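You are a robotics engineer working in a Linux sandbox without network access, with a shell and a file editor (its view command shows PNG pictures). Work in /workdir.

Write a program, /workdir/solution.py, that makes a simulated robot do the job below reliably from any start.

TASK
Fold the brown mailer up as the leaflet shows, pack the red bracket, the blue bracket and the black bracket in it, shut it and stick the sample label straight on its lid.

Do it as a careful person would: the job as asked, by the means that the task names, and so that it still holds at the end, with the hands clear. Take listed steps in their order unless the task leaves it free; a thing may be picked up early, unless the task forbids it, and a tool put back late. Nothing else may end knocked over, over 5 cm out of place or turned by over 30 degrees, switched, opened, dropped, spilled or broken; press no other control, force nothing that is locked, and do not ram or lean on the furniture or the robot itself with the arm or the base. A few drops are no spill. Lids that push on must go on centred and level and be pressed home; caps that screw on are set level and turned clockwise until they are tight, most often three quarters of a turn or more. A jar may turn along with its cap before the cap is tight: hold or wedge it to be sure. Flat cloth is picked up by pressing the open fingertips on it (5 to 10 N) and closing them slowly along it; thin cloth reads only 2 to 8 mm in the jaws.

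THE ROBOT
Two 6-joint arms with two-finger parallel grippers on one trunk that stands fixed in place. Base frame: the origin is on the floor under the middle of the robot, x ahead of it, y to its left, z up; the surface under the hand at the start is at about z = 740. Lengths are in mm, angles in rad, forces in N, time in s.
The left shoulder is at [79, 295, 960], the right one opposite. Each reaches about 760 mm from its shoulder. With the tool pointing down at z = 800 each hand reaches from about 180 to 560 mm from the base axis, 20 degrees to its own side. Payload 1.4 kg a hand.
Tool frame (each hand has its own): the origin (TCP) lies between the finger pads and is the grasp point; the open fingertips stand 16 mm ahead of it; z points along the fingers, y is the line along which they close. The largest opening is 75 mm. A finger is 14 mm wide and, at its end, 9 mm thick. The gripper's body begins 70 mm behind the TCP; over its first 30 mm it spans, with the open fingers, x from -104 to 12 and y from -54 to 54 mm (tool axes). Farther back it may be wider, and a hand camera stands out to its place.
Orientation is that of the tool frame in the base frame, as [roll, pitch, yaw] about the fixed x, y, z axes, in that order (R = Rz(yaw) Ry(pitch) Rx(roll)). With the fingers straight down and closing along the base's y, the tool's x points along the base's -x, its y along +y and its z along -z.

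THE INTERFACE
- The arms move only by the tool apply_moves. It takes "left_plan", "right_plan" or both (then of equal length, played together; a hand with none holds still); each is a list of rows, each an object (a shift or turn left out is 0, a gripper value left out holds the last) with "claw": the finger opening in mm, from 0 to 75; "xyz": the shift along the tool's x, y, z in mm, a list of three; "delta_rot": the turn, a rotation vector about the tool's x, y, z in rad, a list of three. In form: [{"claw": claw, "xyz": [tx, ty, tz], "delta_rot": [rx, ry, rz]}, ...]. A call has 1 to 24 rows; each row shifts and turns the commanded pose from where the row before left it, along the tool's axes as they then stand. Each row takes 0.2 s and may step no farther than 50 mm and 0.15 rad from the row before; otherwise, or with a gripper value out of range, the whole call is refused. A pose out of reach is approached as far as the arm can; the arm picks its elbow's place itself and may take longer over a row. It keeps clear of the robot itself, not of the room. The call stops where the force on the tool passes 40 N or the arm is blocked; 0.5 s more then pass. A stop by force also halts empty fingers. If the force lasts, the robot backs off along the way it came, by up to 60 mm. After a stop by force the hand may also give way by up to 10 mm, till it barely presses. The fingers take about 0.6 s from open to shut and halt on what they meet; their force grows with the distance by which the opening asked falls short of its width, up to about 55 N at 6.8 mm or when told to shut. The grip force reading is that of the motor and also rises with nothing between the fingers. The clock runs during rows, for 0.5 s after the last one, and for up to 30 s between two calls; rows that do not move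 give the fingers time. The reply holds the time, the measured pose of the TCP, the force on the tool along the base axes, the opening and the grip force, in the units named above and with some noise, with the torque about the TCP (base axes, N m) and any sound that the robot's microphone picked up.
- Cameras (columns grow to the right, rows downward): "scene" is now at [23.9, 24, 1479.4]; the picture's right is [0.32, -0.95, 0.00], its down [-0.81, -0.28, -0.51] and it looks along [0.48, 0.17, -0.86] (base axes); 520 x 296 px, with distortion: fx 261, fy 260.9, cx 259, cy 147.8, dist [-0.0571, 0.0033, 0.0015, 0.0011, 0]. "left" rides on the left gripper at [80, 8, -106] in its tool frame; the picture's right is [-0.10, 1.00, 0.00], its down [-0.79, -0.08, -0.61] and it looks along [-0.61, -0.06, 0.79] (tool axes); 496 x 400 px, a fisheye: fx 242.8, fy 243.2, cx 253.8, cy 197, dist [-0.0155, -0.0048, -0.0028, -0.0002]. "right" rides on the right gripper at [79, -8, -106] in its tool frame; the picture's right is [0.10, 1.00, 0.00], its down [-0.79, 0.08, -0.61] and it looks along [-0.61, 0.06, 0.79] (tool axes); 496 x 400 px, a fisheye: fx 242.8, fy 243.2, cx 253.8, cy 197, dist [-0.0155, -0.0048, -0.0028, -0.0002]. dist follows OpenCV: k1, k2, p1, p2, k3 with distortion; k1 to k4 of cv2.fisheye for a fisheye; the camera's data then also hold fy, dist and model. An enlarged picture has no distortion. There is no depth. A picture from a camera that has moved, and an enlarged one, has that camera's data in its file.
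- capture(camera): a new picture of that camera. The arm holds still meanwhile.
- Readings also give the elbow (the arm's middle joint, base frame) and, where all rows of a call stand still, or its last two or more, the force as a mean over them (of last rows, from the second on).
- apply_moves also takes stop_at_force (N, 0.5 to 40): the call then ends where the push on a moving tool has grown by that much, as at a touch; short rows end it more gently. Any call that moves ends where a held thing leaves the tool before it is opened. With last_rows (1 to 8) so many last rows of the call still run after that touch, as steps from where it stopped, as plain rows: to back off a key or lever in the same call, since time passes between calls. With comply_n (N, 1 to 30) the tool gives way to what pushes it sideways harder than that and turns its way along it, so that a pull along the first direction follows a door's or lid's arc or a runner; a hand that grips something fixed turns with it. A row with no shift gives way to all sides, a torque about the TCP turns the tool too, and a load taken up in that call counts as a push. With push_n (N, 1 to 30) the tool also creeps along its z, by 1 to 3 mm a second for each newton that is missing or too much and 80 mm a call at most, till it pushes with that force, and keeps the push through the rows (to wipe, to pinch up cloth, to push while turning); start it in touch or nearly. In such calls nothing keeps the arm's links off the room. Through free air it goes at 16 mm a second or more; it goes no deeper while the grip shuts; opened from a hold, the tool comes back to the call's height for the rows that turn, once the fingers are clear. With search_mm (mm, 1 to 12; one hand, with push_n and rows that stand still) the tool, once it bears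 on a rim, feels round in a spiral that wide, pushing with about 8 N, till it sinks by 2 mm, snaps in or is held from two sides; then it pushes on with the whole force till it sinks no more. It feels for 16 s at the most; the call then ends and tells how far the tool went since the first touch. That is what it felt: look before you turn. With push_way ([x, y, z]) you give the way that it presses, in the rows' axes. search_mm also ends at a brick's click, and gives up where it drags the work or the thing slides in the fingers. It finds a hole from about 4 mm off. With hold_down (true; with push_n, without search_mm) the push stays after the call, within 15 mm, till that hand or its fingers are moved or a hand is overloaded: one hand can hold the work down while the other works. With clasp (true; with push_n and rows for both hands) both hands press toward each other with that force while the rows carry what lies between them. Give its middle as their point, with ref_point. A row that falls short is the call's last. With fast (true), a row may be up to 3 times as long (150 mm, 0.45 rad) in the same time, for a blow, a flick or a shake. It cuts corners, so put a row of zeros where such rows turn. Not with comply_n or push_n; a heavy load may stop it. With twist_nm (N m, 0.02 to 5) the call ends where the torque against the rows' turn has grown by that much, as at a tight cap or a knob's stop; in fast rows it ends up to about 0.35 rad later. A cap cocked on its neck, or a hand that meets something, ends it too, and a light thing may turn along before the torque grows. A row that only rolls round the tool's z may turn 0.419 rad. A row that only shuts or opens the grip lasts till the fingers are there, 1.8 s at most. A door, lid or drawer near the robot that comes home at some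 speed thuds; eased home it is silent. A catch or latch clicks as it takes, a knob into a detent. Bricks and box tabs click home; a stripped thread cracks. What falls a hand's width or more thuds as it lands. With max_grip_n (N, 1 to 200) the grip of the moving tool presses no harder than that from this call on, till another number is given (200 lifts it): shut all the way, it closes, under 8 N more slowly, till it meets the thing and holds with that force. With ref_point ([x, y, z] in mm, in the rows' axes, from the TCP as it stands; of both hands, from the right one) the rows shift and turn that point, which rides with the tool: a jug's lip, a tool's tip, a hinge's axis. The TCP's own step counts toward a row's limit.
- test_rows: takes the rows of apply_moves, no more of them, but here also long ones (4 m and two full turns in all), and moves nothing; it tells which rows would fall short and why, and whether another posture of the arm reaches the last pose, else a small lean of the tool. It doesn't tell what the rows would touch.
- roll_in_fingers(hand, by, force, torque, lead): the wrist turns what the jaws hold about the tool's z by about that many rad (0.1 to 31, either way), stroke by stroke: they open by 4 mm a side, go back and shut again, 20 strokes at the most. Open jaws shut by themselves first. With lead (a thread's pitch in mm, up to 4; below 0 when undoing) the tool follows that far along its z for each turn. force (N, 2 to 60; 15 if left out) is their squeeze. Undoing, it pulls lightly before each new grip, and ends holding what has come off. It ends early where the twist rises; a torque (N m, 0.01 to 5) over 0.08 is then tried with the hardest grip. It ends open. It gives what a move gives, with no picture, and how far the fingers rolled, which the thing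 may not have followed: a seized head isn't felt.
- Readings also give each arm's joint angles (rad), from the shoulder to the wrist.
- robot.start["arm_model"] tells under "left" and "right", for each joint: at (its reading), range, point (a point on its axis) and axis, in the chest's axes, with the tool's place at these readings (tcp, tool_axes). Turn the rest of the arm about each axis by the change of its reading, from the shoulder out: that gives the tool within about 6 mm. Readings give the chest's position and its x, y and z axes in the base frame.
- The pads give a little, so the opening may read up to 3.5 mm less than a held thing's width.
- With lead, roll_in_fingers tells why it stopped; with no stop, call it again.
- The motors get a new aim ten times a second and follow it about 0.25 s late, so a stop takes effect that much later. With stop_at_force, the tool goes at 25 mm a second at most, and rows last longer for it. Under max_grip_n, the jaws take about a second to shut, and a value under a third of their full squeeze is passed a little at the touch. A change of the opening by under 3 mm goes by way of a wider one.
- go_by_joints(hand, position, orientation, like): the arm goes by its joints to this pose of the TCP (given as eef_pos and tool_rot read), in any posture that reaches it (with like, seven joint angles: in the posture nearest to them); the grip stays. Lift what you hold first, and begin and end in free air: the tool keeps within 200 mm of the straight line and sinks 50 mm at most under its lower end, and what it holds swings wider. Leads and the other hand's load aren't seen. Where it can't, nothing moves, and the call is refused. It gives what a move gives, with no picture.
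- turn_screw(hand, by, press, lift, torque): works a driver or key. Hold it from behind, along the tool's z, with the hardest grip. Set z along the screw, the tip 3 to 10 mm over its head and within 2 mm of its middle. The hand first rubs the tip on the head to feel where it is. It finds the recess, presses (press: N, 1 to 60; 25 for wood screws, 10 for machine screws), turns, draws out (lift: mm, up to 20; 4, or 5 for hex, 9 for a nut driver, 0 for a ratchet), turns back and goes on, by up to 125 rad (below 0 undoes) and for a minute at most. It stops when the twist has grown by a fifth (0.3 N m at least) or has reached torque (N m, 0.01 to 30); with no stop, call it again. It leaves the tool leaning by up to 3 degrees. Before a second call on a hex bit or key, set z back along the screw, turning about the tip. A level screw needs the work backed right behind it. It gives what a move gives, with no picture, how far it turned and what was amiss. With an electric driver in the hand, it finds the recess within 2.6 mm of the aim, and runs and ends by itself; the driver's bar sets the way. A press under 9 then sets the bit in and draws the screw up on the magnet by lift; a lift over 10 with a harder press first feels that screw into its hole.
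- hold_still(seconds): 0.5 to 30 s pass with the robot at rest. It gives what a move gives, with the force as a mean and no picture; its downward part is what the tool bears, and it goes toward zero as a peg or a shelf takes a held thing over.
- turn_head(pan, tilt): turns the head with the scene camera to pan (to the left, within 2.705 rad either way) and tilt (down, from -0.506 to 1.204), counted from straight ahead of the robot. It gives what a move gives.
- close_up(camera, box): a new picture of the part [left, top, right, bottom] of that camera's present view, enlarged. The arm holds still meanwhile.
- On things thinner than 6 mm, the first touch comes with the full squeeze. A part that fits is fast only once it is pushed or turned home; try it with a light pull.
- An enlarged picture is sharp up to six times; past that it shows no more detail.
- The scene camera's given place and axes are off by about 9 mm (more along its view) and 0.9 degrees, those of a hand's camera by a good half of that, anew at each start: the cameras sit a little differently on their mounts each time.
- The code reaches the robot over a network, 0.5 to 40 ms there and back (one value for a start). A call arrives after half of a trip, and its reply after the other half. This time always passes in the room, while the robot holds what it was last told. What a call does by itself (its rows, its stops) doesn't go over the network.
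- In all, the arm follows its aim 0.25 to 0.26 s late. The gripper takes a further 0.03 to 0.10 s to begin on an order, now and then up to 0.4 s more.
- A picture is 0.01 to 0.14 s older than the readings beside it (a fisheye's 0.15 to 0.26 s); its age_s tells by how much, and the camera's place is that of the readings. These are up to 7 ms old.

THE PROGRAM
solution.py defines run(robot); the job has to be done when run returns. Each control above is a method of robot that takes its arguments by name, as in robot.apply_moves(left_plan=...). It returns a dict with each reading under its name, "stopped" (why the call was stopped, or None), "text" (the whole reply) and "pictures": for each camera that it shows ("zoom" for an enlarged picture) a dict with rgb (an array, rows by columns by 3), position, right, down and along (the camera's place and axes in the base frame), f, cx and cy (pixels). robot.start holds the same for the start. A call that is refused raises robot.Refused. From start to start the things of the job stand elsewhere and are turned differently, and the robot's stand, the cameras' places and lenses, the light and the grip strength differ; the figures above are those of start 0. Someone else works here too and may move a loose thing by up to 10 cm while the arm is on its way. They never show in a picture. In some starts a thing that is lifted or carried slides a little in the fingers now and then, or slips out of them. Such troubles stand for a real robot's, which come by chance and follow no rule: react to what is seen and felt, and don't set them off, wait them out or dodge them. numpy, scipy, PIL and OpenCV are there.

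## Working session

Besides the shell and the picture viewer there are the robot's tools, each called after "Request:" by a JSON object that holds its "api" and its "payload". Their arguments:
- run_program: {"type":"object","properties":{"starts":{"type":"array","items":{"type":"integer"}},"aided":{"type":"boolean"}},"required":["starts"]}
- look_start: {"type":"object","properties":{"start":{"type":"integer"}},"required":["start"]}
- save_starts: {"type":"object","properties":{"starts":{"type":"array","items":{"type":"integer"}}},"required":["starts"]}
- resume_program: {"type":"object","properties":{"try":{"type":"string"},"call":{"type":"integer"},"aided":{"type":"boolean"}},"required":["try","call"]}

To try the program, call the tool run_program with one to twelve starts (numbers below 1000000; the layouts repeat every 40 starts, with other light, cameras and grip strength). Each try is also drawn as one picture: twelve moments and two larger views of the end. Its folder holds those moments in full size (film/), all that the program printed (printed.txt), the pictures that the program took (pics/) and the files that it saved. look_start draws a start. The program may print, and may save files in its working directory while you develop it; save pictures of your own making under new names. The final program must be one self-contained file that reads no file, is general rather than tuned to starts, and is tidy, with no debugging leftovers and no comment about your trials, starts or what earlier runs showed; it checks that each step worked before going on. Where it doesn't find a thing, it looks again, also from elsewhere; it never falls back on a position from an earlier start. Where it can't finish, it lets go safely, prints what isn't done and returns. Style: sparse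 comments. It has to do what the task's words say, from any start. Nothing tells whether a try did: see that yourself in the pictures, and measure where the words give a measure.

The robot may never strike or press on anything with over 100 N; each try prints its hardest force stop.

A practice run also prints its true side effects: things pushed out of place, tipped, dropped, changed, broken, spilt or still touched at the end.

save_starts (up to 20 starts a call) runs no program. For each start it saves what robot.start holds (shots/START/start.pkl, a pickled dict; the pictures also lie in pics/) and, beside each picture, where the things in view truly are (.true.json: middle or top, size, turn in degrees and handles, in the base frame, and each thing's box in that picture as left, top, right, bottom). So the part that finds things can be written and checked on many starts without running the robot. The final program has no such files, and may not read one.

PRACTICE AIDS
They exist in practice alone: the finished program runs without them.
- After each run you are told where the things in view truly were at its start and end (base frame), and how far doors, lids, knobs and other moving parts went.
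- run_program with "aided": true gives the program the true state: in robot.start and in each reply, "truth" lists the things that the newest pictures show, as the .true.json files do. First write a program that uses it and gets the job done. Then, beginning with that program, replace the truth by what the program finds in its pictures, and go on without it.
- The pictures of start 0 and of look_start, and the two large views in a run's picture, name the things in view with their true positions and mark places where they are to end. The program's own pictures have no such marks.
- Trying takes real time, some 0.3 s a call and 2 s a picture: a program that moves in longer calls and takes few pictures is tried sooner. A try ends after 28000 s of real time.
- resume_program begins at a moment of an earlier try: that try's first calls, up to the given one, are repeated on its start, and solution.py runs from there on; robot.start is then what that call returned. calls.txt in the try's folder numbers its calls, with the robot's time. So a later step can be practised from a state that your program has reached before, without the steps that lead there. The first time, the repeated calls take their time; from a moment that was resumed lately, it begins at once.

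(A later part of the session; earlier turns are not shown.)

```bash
        ways.add(stack(np.eye(3), Z * up - ways.places[:, :3, 1] * back) @ lay, 14)
    return ways


def dabbing(hand, place, spots, cloud=NOTHING):
    """The closed fingertips press on spots of the label."""
    ways = Ways(hand, (1 + LEVEL[:, 2, 2]) * 8)
    for spot in spots:
        poses = place @ standing(LEVEL, 0, vec(*spot, 0))
        ways.add(shifted(poses, Z * 22), 0, cloud)
        ways.add(poses, 0, cloud)
    return ways
E
cat > exp/off.py <<'E'
import glob,base64,zlib,types,pickle,time
for _p in sorted(glob.glob('/workdir/src/[a-y]_*.py')): exec(open(_p).read())
np.set_printoptions(suppress=True,linewidth=200,precision=2)
LAY=pickle.load(open('/workdir/tmp/lay.pkl','rb')); EDGE=pickle.load(open('/workdir/tmp/edge.pkl','rb'))
def layout(n,brackets=False):
    rig=Rig(types.SimpleNamespace(start=pickle.load(open('/workdir/shots/%d/start.pkl'%n,'rb'))))
    L,E=LAY[n],EDGE[n]; P=lambda t,z=TABLE: flat(*t['centre'][:2],rad(t['yaw']),z)
    b=Bench(); b.front=E['front']; lab=P(L['sample label'],815)
    b.put('feeder',lab,(-60,60),(-18,102),(-75,2)); b.put('label',lab,(-32,32),(-42,40),(-8,8))
    t=E['tray']; b.put('tray',np.eye(4),t[:2],t[2:],(700,782))
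    b.put('wall',np.eye(4),(0,1200),(t[3]+850,1500),(600,1600)); b.put('leaflet',np.eye(4),(b.front+425,1500),(-900,900),(600,1600))
    B={c:P(L[c+' bracket']) for c in ('red','blue','black')}
    if brackets:
        for c,p in B.items(): b.put(c,p,(-12,12),(-33,33),(0,36))
    return rig,b,Box(P(L['brown mailer'])),B,lab
def pz(T): return '(%3.0f %4.0f %4.0f)'%(*T[:2,3],np.degrees(yaw_of(T)))
E
cat > tmp/p1.py <<'E'
exec(open('/workdir/exp/off.py').read())
print(len(hand_points(0)),len(PLACES))
rig,b,box,B,lab=layout(6)
def own(w):
    t=time.time(); r=[np.min([elbow_room(*s[:4]) for s in st],0) for st in w.groups()]
    return ' '.join('%.0f/%d'%(x.max(),(x>=min(x.max()-4,5)).sum()) for x in r)+'  %.1fs'%(time.time()-t)
W=box.bent({'front':84,'back':84}); T=W.bent({s+k:v for s in SIDES for k,v in ((' outer',90),(' top',79),(' inner',100),(' front ear',90),(' back ear',90))})
for name,w in dict(pry=prying(box,'left',30),scoop=scooping(box.bent({'front':20}),'left',35),pin=pinning(box,'right',[(x,y) for x in (65,110,150) for y in (-10,20)],50,[box.bent({'front':a}) for a in (90,147)]),
  sweep=sweeping(box.bent({'front':52}),'left'),heel=heeling(box.bent({'front':84}),'right'),lever=levering(box.bent({'front':84}),'right'),
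  pin2=pinning(W,'left',[(x,y) for x in (45,58,70) for y in (-20,-5,10)],36,[W]),pin3=pinning(T,'right',[(x,y) for x in (30,45,58) for y in (-20,-5,10)],36,[T]),
  fe=tucking(W,'right','right front ear'),be=tucking(W.bent({'right front ear':84}),'right','right back ear'),curl=curling(W,'right'),lift=lifting(W,'right'),roll=rolling(W,'right'),
  hold=holding(T,'left'),bw=bending(T,'right','right wing'),fw=folding(T.bent({'right wing':35}),'right'),tuck=bending(T.bent({'right wing':172}),'left','tuck'),fw2=folding(T.bent({'left wing':35,'tuck':53}),'left'),
  back=backing(T.bent({'lid':22,'tuck':53,'left wing':103,'right wing':103}),'right'),shut=shutting(T.bent({'lid':22,'tuck':53,'left wing':103,'right wing':103}),'left'),
  mv=moving('right','red',B['red'],slots(T,42),T.raised()),lab=labelling(T.bent({'lid':98,'tuck':80,'left wing':103,'right wing':103}),'right',lab)).items(): print(name,len(w.steps[0][0]),own(w))
# compare with the old recipes
import types
O={}
for p in sorted(glob.glob('old/src_v1/[a-y]_*.py'))+['old/lib.py']: exec(open(p).read(),O)
ob=O['Box'](W.pose,W.angles)
for side,s in SIDES.items():
    print(side,gap(curling(W,side).steps[3][0][0],O['jaws3'](ob,s,211,16,0,0,-10,15)),gap(lifting(W,side).steps[2][0][1],O['held'](ob,side,20,64,30)),gap(rolling(W,side).steps[7][0][0],O['jaws2'](ob,s,96,44,50,30,0,22)))
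    R,info=O['lid_attitudes'](ob,side); a,sw,f=np.array(info,float).T
    print(min(np.abs(lid_attitudes(W,side,a,sw*k,f*j)-R).max() for k in (1,-1) for j in (1,-1)))
print(gap(gripping(W.frame('front'),vec(30,10,0),20,1),O['gripping'](ob,'front',(30,10),20,0)),gap(gripping(W.frame('front'),vec(30,10,0),20,-1),O['gripping'](ob,'front',(30,10),20,1)),np.abs(attitude(30,70,25)-O['attitude'](30,70,25)).max())
E
python3 tmp/p1.py
```

```text
166 3458
pry 40 41/40  0.0s
scoop 40 36/32  0.0s
pin 719 36/170  0.0s
sweep 1460 45/1409 31/381 25/137 28/305 28/649 29/1023 29/1231 28/1325 28/1383  0.5s
heel 40 38/32  0.0s
lever 3 7/1  0.0s
pin2 471 17/31  0.1s
pin3 243 -3/14  0.1s
fe 1460 47/1129 23/540 17/289 19/273 20/247 17/162 16/86 15/54 13/42  1.3s
be 1460 40/580 21/144 15/79 14/56 16/65 15/50 7/14 7/25 7/20  1.4s
curl 3 35/3  0.0s
lift 3 56/3  0.0s
roll 3 51/3  0.0s
hold 10 20/6  0.0s
bw 30 22/23  0.0s
fw 48 25/16  0.1s
tuck 42 31/33  0.1s
fw2 48 25/16  0.1s
back 1413 16/47  0.5s
shut 200 55/200  0.1s
mv 32 10/6  0.0s
lab 108 17/42  0.1s
left (np.float64(0.0), np.float64(2.908497329673726e-17)) (np.float64(0.0), np.float64(1.2383932783811055e-16)) (np.float64(0.0), np.float64(0.0))
3.885780586188048e-16
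right (np.float64(0.0), np.float64(2.908497329673726e-17)) (np.float64(0.0), np.float64(0.0)) (np.float64(0.0), np.float64(0.0))
4.440892098500626e-16
(np.float64(0.0), np.float64(7.670795290769347e-18)) (np.float64(0.0), np.float64(1.2579766347139382e-16)) 2.220446049250313e-16
```

```bash
cd /workdir && ls && wc -l src/* && cat build.py && cat src/a_base.py
```

```text
build.py
exp
mont.py
old
pics
runs
shots
solution.py
src
start0
tmp
  272 src/a_base.py
  123 src/b_rig.py
  108 src/c_box.py
  144 src/d_see.py
  142 src/e_cal.py
  288 src/f_plan.py
  424 src/g_ways.py
 1501 total
import sys,glob,base64,zlib
parts=sorted(glob.glob('src/[a-y]_*.py'))
s=''.join(open(p).read() for p in parts)
for extra in sys.argv[1:]:
    if extra.endswith('.state'): s+='\nSTATE=%r\n'%base64.b64encode(zlib.compress(open(extra,'rb').read())).decode()
    else: s+='\n\n'+open(extra).read()
open('solution.py','w').write(s)
compile(s,'solution.py','exec')
from itertools import product

import cv2
import numpy as np
from scipy.ndimage import map_coordinates
from scipy.optimize import least_squares
from scipy.spatial import ConvexHull
from scipy.spatial.transform import Rotation

TABLE = 740.0
HANDS = ("left", "right")
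X, Y, Z = np.eye(3)
rad = np.radians


class Failed(Exception):
    pass


def other(hand):
    return HANDS[hand == "left"]


def vec(*a):
    return np.array(a, float)


def unit(v):
    v = np.asarray(v, float)
    return v / np.linalg.norm(v, axis=-1, keepdims=True)


def dot(a, b):
    return (a * b).sum(-1)


def rot(v):
    x, y, z = v
    a = (x * x + y * y + z * z) ** 0.5
    if a < 1e-12:
        return np.eye(3)
    k = np.array([[0, -z, y], [z, 0, -x], [-y, x, 0]]) / a
    return np.eye(3) + np.sin(a) * k + (1 - np.cos(a)) * k @ k


def rotvec(r):
    return Rotation.from_matrix(r).as_rotvec()


def frame(r=np.eye(3), p=(0, 0, 0)):
    t = np.eye(4)
    t[:3, :3], t[:3, 3] = r, p
    return t


def inv(t):
    return frame(t[:3, :3].T, -t[:3, :3].T @ t[:3, 3])


def at(t, p):
    return np.asarray(p, float) @ t[:3, :3].T + t[:3, 3]


def nudge(x):
    return frame(rot(x[3:6]), x[:3])


def hinge(point, axis, angle):
    r = rot(np.asarray(axis, float) * angle)
    return frame(r, point - r @ point)


def flat(x, y, yaw, z=TABLE):
    return frame(rot(Z * yaw), (x, y, z))


def yaw_of(t):
    return np.arctan2(t[1, 0], t[0, 0])


def wrap(a, period=2 * np.pi):
    return (a + period / 2) % period - period / 2


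def blend(a, b, s):
    turn = rot(s * rotvec(b[:3, :3] @ a[:3, :3].T))
    return frame(turn @ a[:3, :3], (1 - s) * a[:3, 3] + s * b[:3, 3])


def gap(a, b):
    return np.linalg.norm(a[:3, 3] - b[:3, 3]), np.linalg.norm(rotvec(a[:3, :3].T @ b[:3, :3]))


def shifted(poses, d):
    return frame(p=d) @ poses


def turns(v):
    """Rotation matrices for a stack of rotation vectors."""
    return Rotation.from_rotvec(v.reshape(-1, 3)).as_matrix().reshape(v.shape[:-1] + (3, 3))


def stack(r, p):
    t = np.zeros(np.broadcast_shapes(r.shape[:-2], np.shape(p)[:-1]) + (4, 4))
    t[..., :3, :3], t[..., :3, 3], t[..., 3, 3] = r, p, 1
    return t


def backed(poses, distance):
    return poses @ frame(p=(0, 0, -distance))


def read_pose(reply, hand):
    r = Rotation.from_euler("xyz", reply[hand + "_tool_rot"]).as_matrix()
    return frame(r, reply[hand + "_eef_pos"])


# ---------------------------------------------------------------- arms

WRIST = vec(-44, 0, -166.3)
JOINTS = [0, 1, 3, 4, 5, 6]
MASSES = vec(0, 1.4, 1.0, 0.45, 0.4, 0.7)
GIVE = vec(0, 0.00075, 0.0003, 0.0055, 0.007, 0)  # unread bending, rad per N m
SOFT = 1 / vec(80, 80, 80, 10.5, 10, 10)  # the motors' yield, rad per N m
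DRAG = vec(2.5, 7, 4, 4, 6, 4.5) / 1000  # how far friction makes each joint trail, rad
CROOK = np.arctan2(60, 245)
TIP = vec(1, 0, 16)


class Arm:
    """Kinematics. `error` holds the joints' offsets from their readings, then the shoulder's misplacement."""

    def __init__(self, hand, start):
        model = start["arm_model"][hand]
        chest = np.array(start["chest position"], float)
        self.hand = hand
        self.side = 1 if hand == "left" else -1
        self.points = np.array(model["point"])[JOINTS] + chest
        self.axes = unit(np.array(model["axis"])[JOINTS])
        self.zero = np.array(model["at"])[JOINTS]
        self.limits = np.array(model["range"])[JOINTS]
        axes = Rotation.from_matrix(np.array(model["tool_axes"]).T).as_matrix()
        self.tool = frame(axes, model["tcp"] + chest)
        self.error = np.zeros(11)
        self.command = read_pose(start, hand)
        self.synced = True
        self.claw = 75.0
        self.bias = np.zeros(6)
        self.note(start)
        self.forget()

    def forget(self):
        """Takes where the arm is for where it should be."""
        self.aim, self.want, self.trend, self.push = self.pose, self.q, np.zeros(6), np.zeros(3)

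    def note(self, reply):
        self.q = np.array(reply[self.hand + "_joint angles"])[JOINTS]
        self.read = read_pose(reply, self.hand)
        self.force = np.array(reply[self.hand + "_wrist_force"])
        self.width = reply[self.hand + "_width"]

    def links(self, q):
        t, out = np.eye(4), []
        for p, a, d in zip(self.points, self.axes, q - self.zero):
            t = t @ hinge(p, a, d)
            out.append(t)
        return out

    def fk(self, q):
        return self.links(q)[-1] @ self.tool

    def sweep(self, q):
        """True tool poses, without sag, for a stack of joint readings."""
        t = self.shoulder(self.error)
        for p, a, d in zip(self.points, self.axes, (q + self.error[:6] - self.zero).T):
            r = turns(d[:, None] * a)
            t = t @ stack(r, p - r @ p)
        return t @ self.tool

    def ik(self, goal):
        """Joint angles for one pose or a stack of them; nan beyond reach."""
        x, y, z, p = np.moveaxis(goal[..., :3, :], -1, 0)
        wrist = p + WRIST[0] * x + WRIST[2] * z - self.points[0] * (1, 1, 0) - self.points[1] * Z
        bearing = np.arctan2(wrist[..., 1], wrist[..., 0])
        out = np.stack([np.cos(bearing), np.sin(bearing), 0 * bearing], -1)
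        pitch = np.arctan2(dot(z, out), z[..., 2]) % (2 * np.pi)
        r, h = dot(wrist, out) - 20 - 74 * np.sin(pitch), wrist[..., 2] - 74 * np.cos(pitch)
        upper, fore = 264.0, np.hypot(60, 245)
        with np.errstate(invalid="ignore"):
            elbow = np.arccos((r * r + h * h - upper ** 2 - fore ** 2) / (2 * upper * fore))
        shoulder = np.arctan2(r, h) - np.arctan2(fore * np.sin(elbow), upper + fore * np.cos(elbow))
        across = np.cos(pitch)[..., None] * out - np.sin(pitch)[..., None] * Z
        return np.stack([-self.side * bearing, shoulder, elbow + CROOK, pitch - shoulder - elbow - CROOK,
                         np.arccos(np.clip(-self.side * dot(z, np.cross(Z, out)), -1, 1)),
                         self.side * np.arctan2(dot(y, across), dot(x, across))], -1)

    def margin(self, q):
        return np.nan_to_num(np.minimum(q - self.limits[:, 0], self.limits[:, 1] - q).min(-1), nan=-1)

    def sag(self, q):
        links = self.links(q)
        p = np.array([at(l, p) for l, p in zip(links, self.points)])
        axes = np.array([l[:3, :3] @ a for l, a in zip(links, self.axes)])
        centres = np.array([p[0], (p[1] + p[2]) / 2, (p[2] + p[3]) / 2, p[4], p[5],
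                            at(links[-1] @ self.tool, (-40, 0, -90))])
        moments = np.cumsum((MASSES[:, None] * centres)[::-1], 0)[::-1] - np.cumsum(MASSES[::-1])[::-1, None] * p
        return GIVE * 9.81e-3 * (moments[:, 0] * axes[:, 1] - moments[:, 1] * axes[:, 0])

    def shoulder(self, error):
        return frame(p=error[6:9]) @ hinge(self.points[0], (error[9], error[10], 0), 1)

    def truly(self, q, error=None, sag=None):
        error = self.error if error is None else error
        return self.shoulder(error) @ self.fk(q + error[:6] + (self.sag(q) if sag is None else sag))

    def solve(self, goal):
        """Joint readings that put the tool truly at goal."""
        q = self.ik(inv(self.shoulder(self.error)) @ goal)
        return q - self.error[:6] - (self.sag(q) if q.ndim == 1 else 0)

    def torques(self, q, force):
        links = self.links(q)
        tip = at(links[-1] @ self.tool, TIP)
        return np.array([l[:3, :3] @ a @ np.cross(tip - at(l, p), force)
                         for l, a, p in zip(links, self.axes, self.points)]) / 1000

    def order(self, goal, push):
        """The next pose to command so that the tool is at goal while its tips press with push (N)."""
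        q = self.solve(goal)
        if self.margin(q) < 0:
            raise Failed("a pose is out of the %s arm's reach" % self.hand)
        self.trend = np.clip(self.trend + (q - self.want) / 0.004, -1, 1)
        self.aim, self.want, self.push = goal, q, push
        q = q + DRAG * self.trend - self.bias + (SOFT * self.torques(q, push) if push.any() else 0)
        return self.fk(np.clip(q, *self.limits.T))

    @property
    def pose(self):
        return self.truly(self.q)


# ---------------------------------------------------------------- cameras

def camera_pose(pic):
    axes = np.column_stack([pic["right"], pic["down"], pic["along"]])
    return frame(Rotation.from_matrix(axes).as_matrix(), pic["position"])


def pixels(pic, q):
    x, y, z = q[..., 0], q[..., 1], q[..., 2]
    if pic.get("model") == "fisheye":
        r = np.hypot(x, y) + 1e-9
        th = np.arctan2(r, z)
        s = th * np.polyval(np.r_[pic["dist"][::-1], 1], th * th) / r
        u, v = x * s, y * s
    else:
        u, v = x / np.maximum(z, 1), y / np.maximum(z, 1)
        if pic.get("model") == "radial":
            k1, k2, p1, p2, k3 = pic["dist"]
            r2 = np.minimum(u * u + v * v, 3)
            s = 1 + r2 * (k1 + r2 * (k2 + r2 * k3))
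            u, v = (u * s + 2 * p1 * u * v + p2 * (r2 + 2 * u * u),
                    v * s + p1 * (r2 + 2 * v * v) + 2 * p2 * u * v)
    return np.stack([pic["cx"] + pic["f"] * u, pic["cy"] + pic.get("fy", pic["f"]) * v], -1)


def project(pic, cam, points):
    return pixels(pic, at(inv(cam), points))


def sample(image, uv):
    return map_coordinates(image, [uv[..., 1], uv[..., 0]], order=1, cval=np.nan)
```

```bash
cd /workdir && cat src/b_rig.py src/c_box.py
```

```text
# ---------------------------------------------------------------- the robot

DOWN = np.diag([-1.0, 1.0, -1.0])


class Eye:
    """What a camera's true mount (error[:6]) and lens (error[6:9]) have beyond the given ones."""

    def __init__(self, pic):
        self.pic = {k: v for k, v in pic.items() if k != "rgb"}
        self.tone = bench_tone(pic)
        self.nominal = np.eye(4)
        self.error = np.zeros(9)
        self.tips = [None, None]

    def corrected(self, pic, error=None):
        scale, du, dv = (self.error if error is None else error)[6:9]
        zoom = pic["f"] / self.pic["f"]
        return dict(pic, f=pic["f"] * (1 + scale), fy=pic.get("fy", pic["f"]) * (1 + scale),
                    cx=pic["cx"] + du * zoom, cy=pic["cy"] + dv * zoom)


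class Rig:
    """Moves both hands along true poses and keeps track of what they were told."""

    def __init__(self, robot):
        self.robot = robot
        self.arms = {h: Arm(h, robot.start) for h in HANDS}
        self.last = robot.start
        self.eyes = {name: Eye(pic) for name, pic in robot.start["pictures"].items()}
        for hand, arm in self.arms.items():
            self.eyes[hand].nominal = inv(arm.fk(arm.q)) @ camera_pose(robot.start["pictures"][hand])

    def __getitem__(self, hand):
        return self.arms[hand]

    def call(self, name, **args):
        reply = getattr(self.robot, name)(**args)
        if "left_eef_pos" in reply:
            self.last = reply
            for arm in self.arms.values():
                arm.note(reply)
        return reply

    def play(self, paths, **options):
        """paths: hand -> [(commanded pose, opening)], one row each. Returns why it stopped."""
        count = max(len(p) for p in paths.values())
        for first in range(0, count, 24):
            plans, ends = {}, {}
            for hand, path in paths.items():
                here, rows = self[hand].command, []
                for k in range(first, min(first + 24, count)):
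                    pose, claw = path[min(k, len(path) - 1)]
                    step = inv(here) @ pose
                    shift, turn = step[:3, 3].round(1), rotvec(step[:3, :3]).round(3)
                    rows.append({"xyz": shift.tolist(), "delta_rot": turn.tolist(),
                                 "claw": float(np.clip(claw, 0, 75))})
                    here = here @ frame(rot(turn), shift)
                plans[hand + "_plan"], ends[hand] = rows, (here, claw)
            reply = self.call("apply_moves", **plans, **options)
            short = [hand for hand in ends if hand + " hand out of reach" in reply["text"]]
            for hand, (pose, claw) in ends.items():
                arm = self[hand]
                arm.command, arm.claw = pose, claw
                if reply["stopped"] or hand in short:
                    arm.command, arm.synced = arm.read, False
                    arm.forget()
            if reply["stopped"] or short:
                return reply["stopped"] or "out of reach"
        return None

    def move(self, step=25.0, turn=0.12, rest=0, options=None, **ways):
        """ways: hand -> leg or legs; a leg is a true pose, or (pose, opening), or (pose, opening, push)."""
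        ways = {h: w if isinstance(w, list) else [w] for h, w in ways.items()}
        paths = {h: [] for h in ways}
        here = {h: (self[h].aim, self[h].claw, self[h].push) for h in ways}
        for k in range(max(map(len, ways.values()))):
            goals = {}
            for hand, way in ways.items():
                leg = way[min(k, len(way) - 1)]
                leg = leg if isinstance(leg, tuple) else (leg,)
                goals[hand] = leg + (None, here[hand][1], np.zeros(3))[len(leg):]
            count = int(np.ceil(max(max(*np.divide(gap(here[h][0], goals[h][0]), (step, turn)), 1,
                                        np.linalg.norm(goals[h][2] - here[h][2]) / 4) for h in ways)))
            for hand in ways:
                (a, ca, fa), (b, cb, fb) = here[hand], goals[hand]
                paths[hand] += [(self[hand].order(blend(a, b, s), fa + s * (fb - fa)), ca + s * (cb - ca))
                                for s in np.arange(1, count + 1) / count]
            here = goals
        for path in paths.values():
            path += [path[-1]] * rest
        return self.play(paths, **(options or {}))

    def settle(self, hand):
        """After a move through free air: allows for where the arm has come to rest."""
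        arm = self[hand]
        arm.bias = np.clip(arm.bias + 0.8 * (arm.q - arm.want), -0.025, 0.025)

    def jump(self, hand, pose):
        arm = self[hand]
        q = arm.solve(pose)
        order = arm.fk(q)
        self.call("go_by_joints", hand=hand, position=order[:3, 3].tolist(),
                  orientation=Rotation.from_matrix(order[:3, :3]).as_euler("xyz").tolist(),
                  like=np.insert(q, 2, 0).tolist())
        arm.command, arm.synced, arm.bias = order, True, np.zeros(6)
        arm.forget()

    def grip(self, rest=0, options=None, **claws):
        return self.play({h: [(self[h].command, c)] * (1 + rest) for h, c in claws.items()}, **(options or {}))

    def look(self, camera, box=None):
        if box is None:
            pic = self.call("capture", camera=camera)["pictures"][camera]
        else:
            pic = self.call("close_up", camera=camera, box=[int(b) for b in box])["pictures"]["zoom"]
        eye = self.eyes[camera]
        base = camera_pose(pic) if camera == "scene" else self[camera].pose @ eye.nominal
        view = View(eye.corrected(pic), base @ nudge(eye.error), eye.tone)
        view.raw = pic
        return view


# ---------------------------------------------------------------- the mailer

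CARD = 3.0
MID = CARD / 2
WALL_X, WALL_Y, EAR_X, WING_X = 93.4, 56.6, 90.2, 82.6
TOP_X, INNER_X, END_X = 151.4, 158.2, 213.8
LID_Y, TUCK_Y, END_Y = 114.5, 224.6, 277.0
SIDES = {"left": -1, "right": 1}


def both(half):
    return np.array(half + [(-x, y) for x, y in half[::-1] if x], float)


class Panel:
    """One stiff piece of the blank. Its frame sits on its crease, with x pointing across it and z inward."""

    def __init__(self, parent, origin, bearing, outline):
        self.parent = parent
        self.seat = flat(*origin, rad(bearing), MID)
        outline = np.array(outline, float)
        area = np.sum(outline[:, 0] * np.roll(outline[:, 1], -1) - outline[:, 1] * np.roll(outline[:, 0], -1))
        outline = outline if area > 0 else outline[::-1]
        self.outline = at(inv(self.seat), np.c_[outline, np.full(len(outline), MID)])
        self.length = self.outline[:, 0].max()
        corners = self.outline[:, :2].astype(np.float32)
        grid = np.mgrid[8:self.length:14, -98:99:14].reshape(2, -1).T
        inside = [p for p in grid if cv2.pointPolygonTest(corners, tuple(map(float, p)), True) > 3]
        rim = [a + (b - a) * s for a, b in zip(corners, np.roll(corners, -1, 0))
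               for s in np.arange(0, 1, 1 / np.ceil(np.linalg.norm(b - a) / 8))]
        self.points = np.pad(np.array(rim + inside), ((0, 0), (0, 1)))


def cut_panels():
    notch = [(0, -103.3), (5.5, -104.8), (9.5, -108.8), (11, -114.3)]
    ear = vec((90.2, 60), (138, 60), (142, 64), (142, 96.8), (117.5, 110.8), (90.2, 112.5))
    wing = vec((82.6, 117.7), (92.3, 119.2), (102.6, 125.6), (114.7, 138.7), (130.8, 164.3), (130.8, 201.2),
               (82.6, 217.6))
    tuck = [(77.1, TUCK_Y), (77.1, 253), (76.1, 260.7), (72.2, 268.4), (64.7, 274.5), (54.5, END_Y)]
    inner = [(53.9, INNER_X), (50.8, END_X), (41, END_X), (39.5, 216.5), (20, 216.5), (18.5, END_X)]
    panels = {
        "base": Panel(None, (0, 0), 0, both([(WALL_X, -WALL_Y), (WALL_X, WALL_Y)])),
        "front": Panel("base", (0, -WALL_Y), -90, both(notch + [(EAR_X, -114.3), (EAR_X, -WALL_Y)])),
        "back": Panel("base", (0, WALL_Y), 90, both([(EAR_X, WALL_Y), (EAR_X, LID_Y)])),
        "lid": Panel("back", (0, LID_Y), 90, both([(WING_X, LID_Y), (WING_X, TUCK_Y)])),
        "tuck": Panel("lid", (0, TUCK_Y), 90, both(tuck))}
    for side, s in SIDES.items():
        bearing = 90 - 90 * s
        for name, parent, x, half in (("outer", "base", WALL_X, [(58.2, WALL_X), (58.2, TOP_X)]),
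                                      ("top", side + " outer", TOP_X, [(53.9, TOP_X), (53.9, INNER_X)]),
                                      ("inner", side + " top", INNER_X, inner)):
            panels[side + " " + name] = Panel(parent, (s * x, 0), bearing, both(half)[:, ::-1] * (s, 1))
        panels[side + " front ear"] = Panel("front", (s * EAR_X, -80), bearing, ear * (s, -1))
        panels[side + " back ear"] = Panel("back", (s * EAR_X, 80), bearing, ear * (s, 1))
        panels[side + " wing"] = Panel("lid", (s * WING_X, 182), bearing, wing * (s, 1))
    return panels


PANELS = cut_panels()


def chain(name):
    """A panel and all that hang on it."""
    names = [name]
    for child, panel in PANELS.items():
        if panel.parent in names:
            names.append(child)
    return names


def folded(degrees):
    return frame(rot(-Y * rad(degrees)))


class Box:
    """Where the mailer's base lies and how far each crease is folded, in degrees."""

    def __init__(self, pose, angles=None):
        self.pose = pose
        self.angles = dict(dict.fromkeys(list(PANELS)[1:], 0.0), **(angles or {}))
        self.frames = {}

    def crease(self, name):
        """The panel's frame as it would be with its crease flat."""
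        panel = PANELS[name]
        if panel.parent is None:
            return self.pose @ panel.seat
        return self.frame(panel.parent) @ inv(PANELS[panel.parent].seat) @ panel.seat

    def frame(self, name):
        if name not in self.frames:
            self.frames[name] = self.crease(name) @ folded(self.angles.get(name, 0))
        return self.frames[name]

    def bent(self, angles):
        return Box(self.pose, dict(self.angles, **angles))

    def moved(self, pose):
        return Box(pose, self.angles)

    def cloud(self, names=PANELS, but=()):
        return np.concatenate([at(self.frame(name), PANELS[name].points) for name in names if name not in but])

    def raised(self, but=()):
        points = self.cloud(but=but)
        return points[points[:, 2] > TABLE + 12]
```

```bash
cd /workdir && cat src/d_see.py src/e_cal.py
```

```text
OUTLINE = both([
    (0, -103.3), (5.5, -104.8), (9.5, -108.8), (11, -114.3), (90.2, -114.3), (90.2, -112.5), (117.5, -110.8),
    (142, -96.8), (142, -64), (138, -60), (142, -58.2), (151.4, -58.2), (151.4, -53.9), (213.8, -50.8),
    (213.8, -41), (216, -39.5), (216, -20), (213.8, -18.5), (213.8, 18.5), (216, 20), (216, 39.5), (213.8, 41),
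    (213.8, 50.8), (151.4, 53.9), (151.4, 58.2), (142, 58.2), (138, 60), (142, 64), (142, 96.8), (117.5, 110.8),
    (90.2, 112.5), (90.2, 114.5), (92.3, 119.2), (102.6, 125.6), (114.7, 138.7), (130.8, 164.3), (130.8, 201.2),
    (82.6, 217.6), (82.6, 224.6), (77.1, 224.6), (77.1, 253), (76.1, 260.7), (72.2, 268.4), (64.7, 274.5),
    (54.5, 277)])


def edge_points(poly, step=5.0, shortest=7.0):
    """Points along a counter-clockwise outline, and the outward normals there."""
    points, normals = [], []
    for a, b in zip(poly, np.roll(poly, -1, 0)):
        length = np.linalg.norm(b - a)
        if length >= shortest:
            t = (b - a) / length
            count = max(1, int(length / step))
            for s in 2 + (length - 4) * (np.arange(count) + 0.5) / count:
                points.append([*(a + t * s), 0])
                normals.append([t[1], -t[0], 0])
    return np.array(points), np.array(normals)


# ---------------------------------------------------------------- seeing

class View:
    """A picture, its camera's believed pose, and how like card or bench each pixel is."""

    def __init__(self, pic, cam, tone):
        self.pic, self.cam = pic, cam
        f = np.log(pic["rgb"].astype(np.float32) + 4)
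        self.red = f[..., 0] - f[..., 1] - tone[0]
        self.blue = f[..., 2] - f[..., 1] - tone[1]
        self.light = pic["rgb"].mean(-1, dtype=np.float32) / tone[2]
        self.card = (self.red - 1.5 * self.blue) / 0.5
        self.green = 1 - (self.red + 0.583 * self.blue) / 0.292

    def px(self, points):
        return project(self.pic, self.cam, points)


def bench_tone(pic):
    rgb = cv2.blur(pic["rgb"].astype(np.float32), (3, 3))
    f = np.log(rgb + 4)
    u, v = f[..., 0] - f[..., 1], f[..., 2] - f[..., 1]
    ok = (rgb[..., 1] > 70) & (u < -0.08) & (u > -0.6) & (v < 0) & (v > -0.45) & (u + v < -0.24)
    return np.median(u[ok]), np.median(v[ok]), np.median(rgb[ok].mean(-1))


def plan_grid(z, cell, xs=(100, 900), ys=(-600, 700)):
    gx, gy = np.meshgrid(np.arange(*xs, cell), np.arange(*ys, cell), indexing="ij")
    return np.stack([gx, gy, np.full(gx.shape, z)], -1)


def find_blank(view):
    """Rough pose of the flat blank in a scene view, and how well it fits (0 to 1)."""
    cell, half = 4.0, 62
    grid = plan_grid(TABLE + CARD, cell)
    uv = view.px(grid)
    light = np.nan_to_num(sample(view.light, uv))
    card = np.nan_to_num(sample(view.card, uv))
    is_card = (card > 0.55) & (card < 1.7) & (light > 0.55)
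    is_bench = (np.nan_to_num(sample(view.green, uv)) > 0.55) & (light > 0.5)
    vote = is_card.astype(np.float32) - is_bench
    middle, best = vec(0, 70), (-np.inf,)
    for yaw in rad(np.arange(0, 360, 3)):
        poly = (OUTLINE - middle) @ rot(Z * yaw)[:2, :2].T / cell + half
        inside = cv2.fillPoly(np.zeros((2 * half + 1,) * 2, np.uint8), [np.rint(poly[:, ::-1]).astype(np.int32)], 1)
        ring = cv2.dilate(inside, np.ones((9, 9), np.uint8)) - inside
        kernel = inside.astype(np.float32) - ring
        score = cv2.filter2D(vote, -1, kernel, borderType=cv2.BORDER_CONSTANT) / np.abs(kernel).sum()
        k = np.unravel_index(score.argmax(), score.shape)
        if score[k] > best[0]:
            best = score[k], grid[k], yaw
    score, p, yaw = best
    return flat(p[0], p[1], yaw) @ frame(p=(0, -middle[1], 0)), score


def card_edges(view, uv, normal, reach):
    """How far along each normal the card gives way to the bench, or nan."""
    s = np.arange(-reach - 3, reach + 3.1, 0.5)
    line = uv[:, None] + s[:, None] * normal[:, None]
    red, card = sample(view.red, line), sample(view.card, line)
    green, light = sample(view.green, line), sample(view.light, line)
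    inner, outer = slice(0, -13), slice(13, None)
    middle = (red[:, inner] + red[:, outer]) / 2
    here, ahead = red[:, 6:-7], red[:, 7:-6]
    ok = ((here > middle) & (ahead <= middle) & (card[:, inner] > 0.6) & (green[:, outer] > 0.6)
          & (light[:, inner] > 0.45) & (light[:, outer] > 0.45))
    where = np.where(ok, s[6:-7] + 0.5 * (here - middle) / np.maximum(here - ahead, 1e-6), np.inf)
    found = where[np.arange(len(uv)), np.abs(where).argmin(1)]
    return np.where(np.isfinite(found), found, np.nan)


def image_normals(view, cam, points, tangents, outward):
    uv = project(view.pic, cam, points)
    t = unit(project(view.pic, cam, points + tangents) - uv + 1e-9)
    n = np.c_[t[:, 1], -t[:, 0]]
    return uv, n * np.sign(((project(view.pic, cam, points + outward) - uv) * n).sum(1))[:, None]


def sight_blank(view, blank, reaches=(24, 14, 7, 4, 3)):
    """Matches the flat blank's outline: its points, their outward normals, their pixels and the normals there."""
    points, outward = edge_points(OUTLINE)
    start = inv(blank) @ view.cam
    facing = ((start[:3, 3] - points) * outward).sum(1) > 0
    points[:, 2] = np.where(facing, MID, CARD)
    x = np.zeros(6)
    for reach in reaches:
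        uv, n = image_normals(view, start @ nudge(x), points, np.cross(Z, outward), outward)
        d = card_edges(view, uv, n, reach)
        ok = np.isfinite(d)
        if ok.sum() < 60:
            return None
        seen = uv[ok] + n[ok] * d[ok, None]

        def misfit(x):
            off = ((project(view.pic, start @ nudge(x), points[ok]) - seen) * n[ok]).sum(1)
            return np.r_[off, x[:3] / 40, x[3:] / 0.2]

        fit = least_squares(misfit, x, loss="soft_l1", f_scale=reach / 8, x_scale=[1, 1, 1, .004, .004, .004])
        x = fit.x
    if np.median(np.abs(fit.fun)) > 0.9:
        return None
    return {"points": points[ok], "seen": seen, "normal": n[ok], "cam": start @ nudge(x), "pic": view.pic}


def find_tip(pic, light, guess):
    """The topmost point of the dark finger near a guessed pixel."""
    u0, v0 = int(guess[0]) - 24, int(guess[1]) - 24
    patch = cv2.resize(light[v0:v0 + 64, u0:u0 + 48], None, fx=4, fy=4, interpolation=cv2.INTER_CUBIC)
    level = (np.percentile(patch, 8) + np.median(patch[:64])) / 2
    _, parts = cv2.connectedComponents((patch < level).astype(np.uint8))
    roots = parts[-1][parts[-1] > 0]
    if not len(roots):
        return None
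    v, u = np.nonzero(parts == np.bincount(roots).argmax())
    top = v <= v.min() + 4
    if v.min() == 0 or np.ptp(u[top]) > 28:
        return None
    return vec(u0 + (u[top].mean() + 0.5) / 4 - 0.5, v0 + v.min() / 4 - 0.5)


# ---------------------------------------------------------------- calibration against the flat blank

TIPS = np.array([[6.2, -39.0, 16.0], [6.2, 39.0, 16.0]])
EYE_SPREAD = vec(4, 4, 8, .008, .008, .008, .01, 1, 1)


def survey_poses(arm, eye, blank, count):
    """Well spread postures from which the hand's camera sees the blank."""
    target = at(blank, (0, 50, 0))
    bearing = np.arctan2(*(target - arm.points[0])[1::-1])
    found = []
    for roll in rad(np.arange(-100, 101, 25)):
        for pitch in rad([-10, 10, 30, 50]):
            for lean in rad([-25, 0, 25]):
                for aside in (-0.25, 0.25):
                    r = rot(Z * bearing) @ rot(-Y * pitch) @ rot(X * lean) @ rot(Z * roll) @ DOWN
                    ray = r @ eye.nominal[:3, :3] @ unit([aside, -0.3, 1])
                    if ray[2] > -0.55:
                        continue
                    place = target + ray * 265 / ray[2] - r @ eye.nominal[:3, 3]
                    pose = frame(r, place)
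                    wrist = at(pose, (-44, 0, -150))
                    if not (880 < place[2] < 1000 and -60 < arm.side * wrist[1] + 150 < 540 and place[0] < 560):
                        continue
                    q = arm.solve(pose)
                    if arm.margin(q) > 0.12:
                        found.append((pose, q))
    chosen = []
    while found and len(chosen) < count:
        apart = [min([np.linalg.norm((q - c) * [2, 1.5, 1.5, 1.5, 1.5, 0.7]) for _, c in chosen], default=-abs(q[5]))
                 for _, q in found]
        chosen.append(found.pop(int(np.argmax(apart))))
    return [pose for pose, q in sorted(chosen, key=lambda c: c[1][5])]


def survey(rig, hand, blank, count):
    sights, lights = [], []
    for pose in survey_poses(rig[hand], rig.eyes[hand], blank, count):
        try:
            rig.jump(hand, pose)
        except rig.robot.Refused:
            continue
        rig.call("hold_still", seconds=0.6)
        view = rig.look(hand)
        sight = sight_blank(view, blank)
        if sight:
            sights.append(dict(sight, pic=view.raw, camera=hand, q=rig[hand].q.copy()))
        lights.append(view.light)
    if lights:
        eye = rig.eyes[hand]
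        light = np.percentile(lights, 70, axis=0).astype(np.float32)
        eye.tips = [find_tip(eye.pic, light, project(eye.pic, eye.nominal, tip)) for tip in TIPS]
    return sights


def adjust(rig, placings):
    """Fits joints, cameras and the blank's poses to all sights. placings: [(rough blank pose, sights)]."""
    spread, index = [], {}

    def add(key, values):
        index[key] = slice(len(spread), len(spread) + len(values))
        spread.extend(values)

    terms = []
    for name in rig.eyes:
        add(name, EYE_SPREAD * (1.5 if name == "scene" else 1))
        add((name, "edge"), [0.7])
    for hand in HANDS:
        add((hand, "joints"), [.015, .008, .008, .03, .035, .04, 4, 4, 3, .01, .015])

    def edge_term(k, blank, sight, key):
        name = sight["camera"]
        eye = rig.eyes[name]
        sag = None if name == "scene" else rig[name].sag(sight["q"])

        def term(x):
            if name == "scene":
                base = camera_pose(sight["pic"])
            else:
                base = rig[name].truly(sight["q"] + x[index[key]], x[index[name, "joints"]], sag) @ eye.nominal
            error, (dx, dy, dyaw) = x[index[name]], x[index[k]]
            uv = project(eye.corrected(sight["pic"], error), base @ nudge(error),
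                         at(blank @ flat(dx, dy, dyaw, 0), sight["points"]))
            return (((uv - sight["seen"]) * sight["normal"]).sum(1) + x[index[name, "edge"]]) / 0.6

        return term, [name, (name, "edge"), k] + ([] if name == "scene" else [(name, "joints"), key])

    def tip_term(hand, tip, seen):
        eye = rig.eyes[hand]

        def term(x):
            error = x[index[hand]]
            return (project(eye.corrected(eye.pic, error), eye.nominal @ nudge(error), tip) - seen) / 0.5

        return term, [hand]

    for k, (blank, sights) in enumerate(placings):
        add(k, [50, 50, 0.2])
        for j, sight in enumerate(sights):
            if sight["camera"] != "scene":
                add((k, j), [0.001] * 3 + [0.0015] * 3)
            terms.append(edge_term(k, blank, sight, (k, j)))
    for hand in HANDS:
        terms += [tip_term(hand, tip, seen) for tip, seen in zip(TIPS, rig.eyes[hand].tips) if seen is not None]

    spread = np.array(spread)
    x, basis = np.zeros(len(spread)), np.diag(spread) * 1e-5
    for tolerance in (np.inf, np.inf, 8, 4, 2, 1, 1, 1):
        normal, pull = np.eye(len(x)), x / spread
        for term, keys in terms:
            cols = np.concatenate([np.arange(len(x))[index[key]] for key in keys])
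            r = term(x)
            jac = np.array([term(x + basis[c]) - r for c in cols]) / 1e-5
            weighted = jac / (1 + (r / (tolerance * (1 if len(keys) > 1 else 3))) ** 2)
            normal[np.ix_(cols, cols)] += weighted @ jac.T
            pull[cols] += weighted @ r
        x = x - np.linalg.solve(normal, pull) * spread
    for name, eye in rig.eyes.items():
        eye.error = x[index[name]]
    for hand in HANDS:
        rig[hand].error = x[index[hand, "joints"]]
    misfit = max(np.median(np.abs(term(x))) for term, keys in terms if len(keys) > 1)
    return [blank @ flat(*x[index[k]], 0) for k, (blank, _) in enumerate(placings)], misfit


def zoom_box(rig, points, pad=6):
    """The part of the scene picture that holds these points."""
    eye = rig.eyes["scene"]
    uv = project(eye.corrected(eye.pic), camera_pose(eye.pic) @ nudge(eye.error), points)
    return np.r_[np.maximum(uv.min(0) - pad, 0), np.minimum(uv.max(0) + pad, (519, 295))]


def sight_from_head(rig, blank):
    view = rig.look("scene", zoom_box(rig, at(blank, np.c_[OUTLINE, 0 * OUTLINE[:, 0]]), 12))
    sight = sight_blank(view, blank)
    return [dict(sight, pic=view.raw, camera="scene")] if sight else []


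def park(rig, hand):
    rig.jump(hand, frame(rot(Z * -0.0) @ DOWN, (270, rig[hand].side * 370, 1010)))
```

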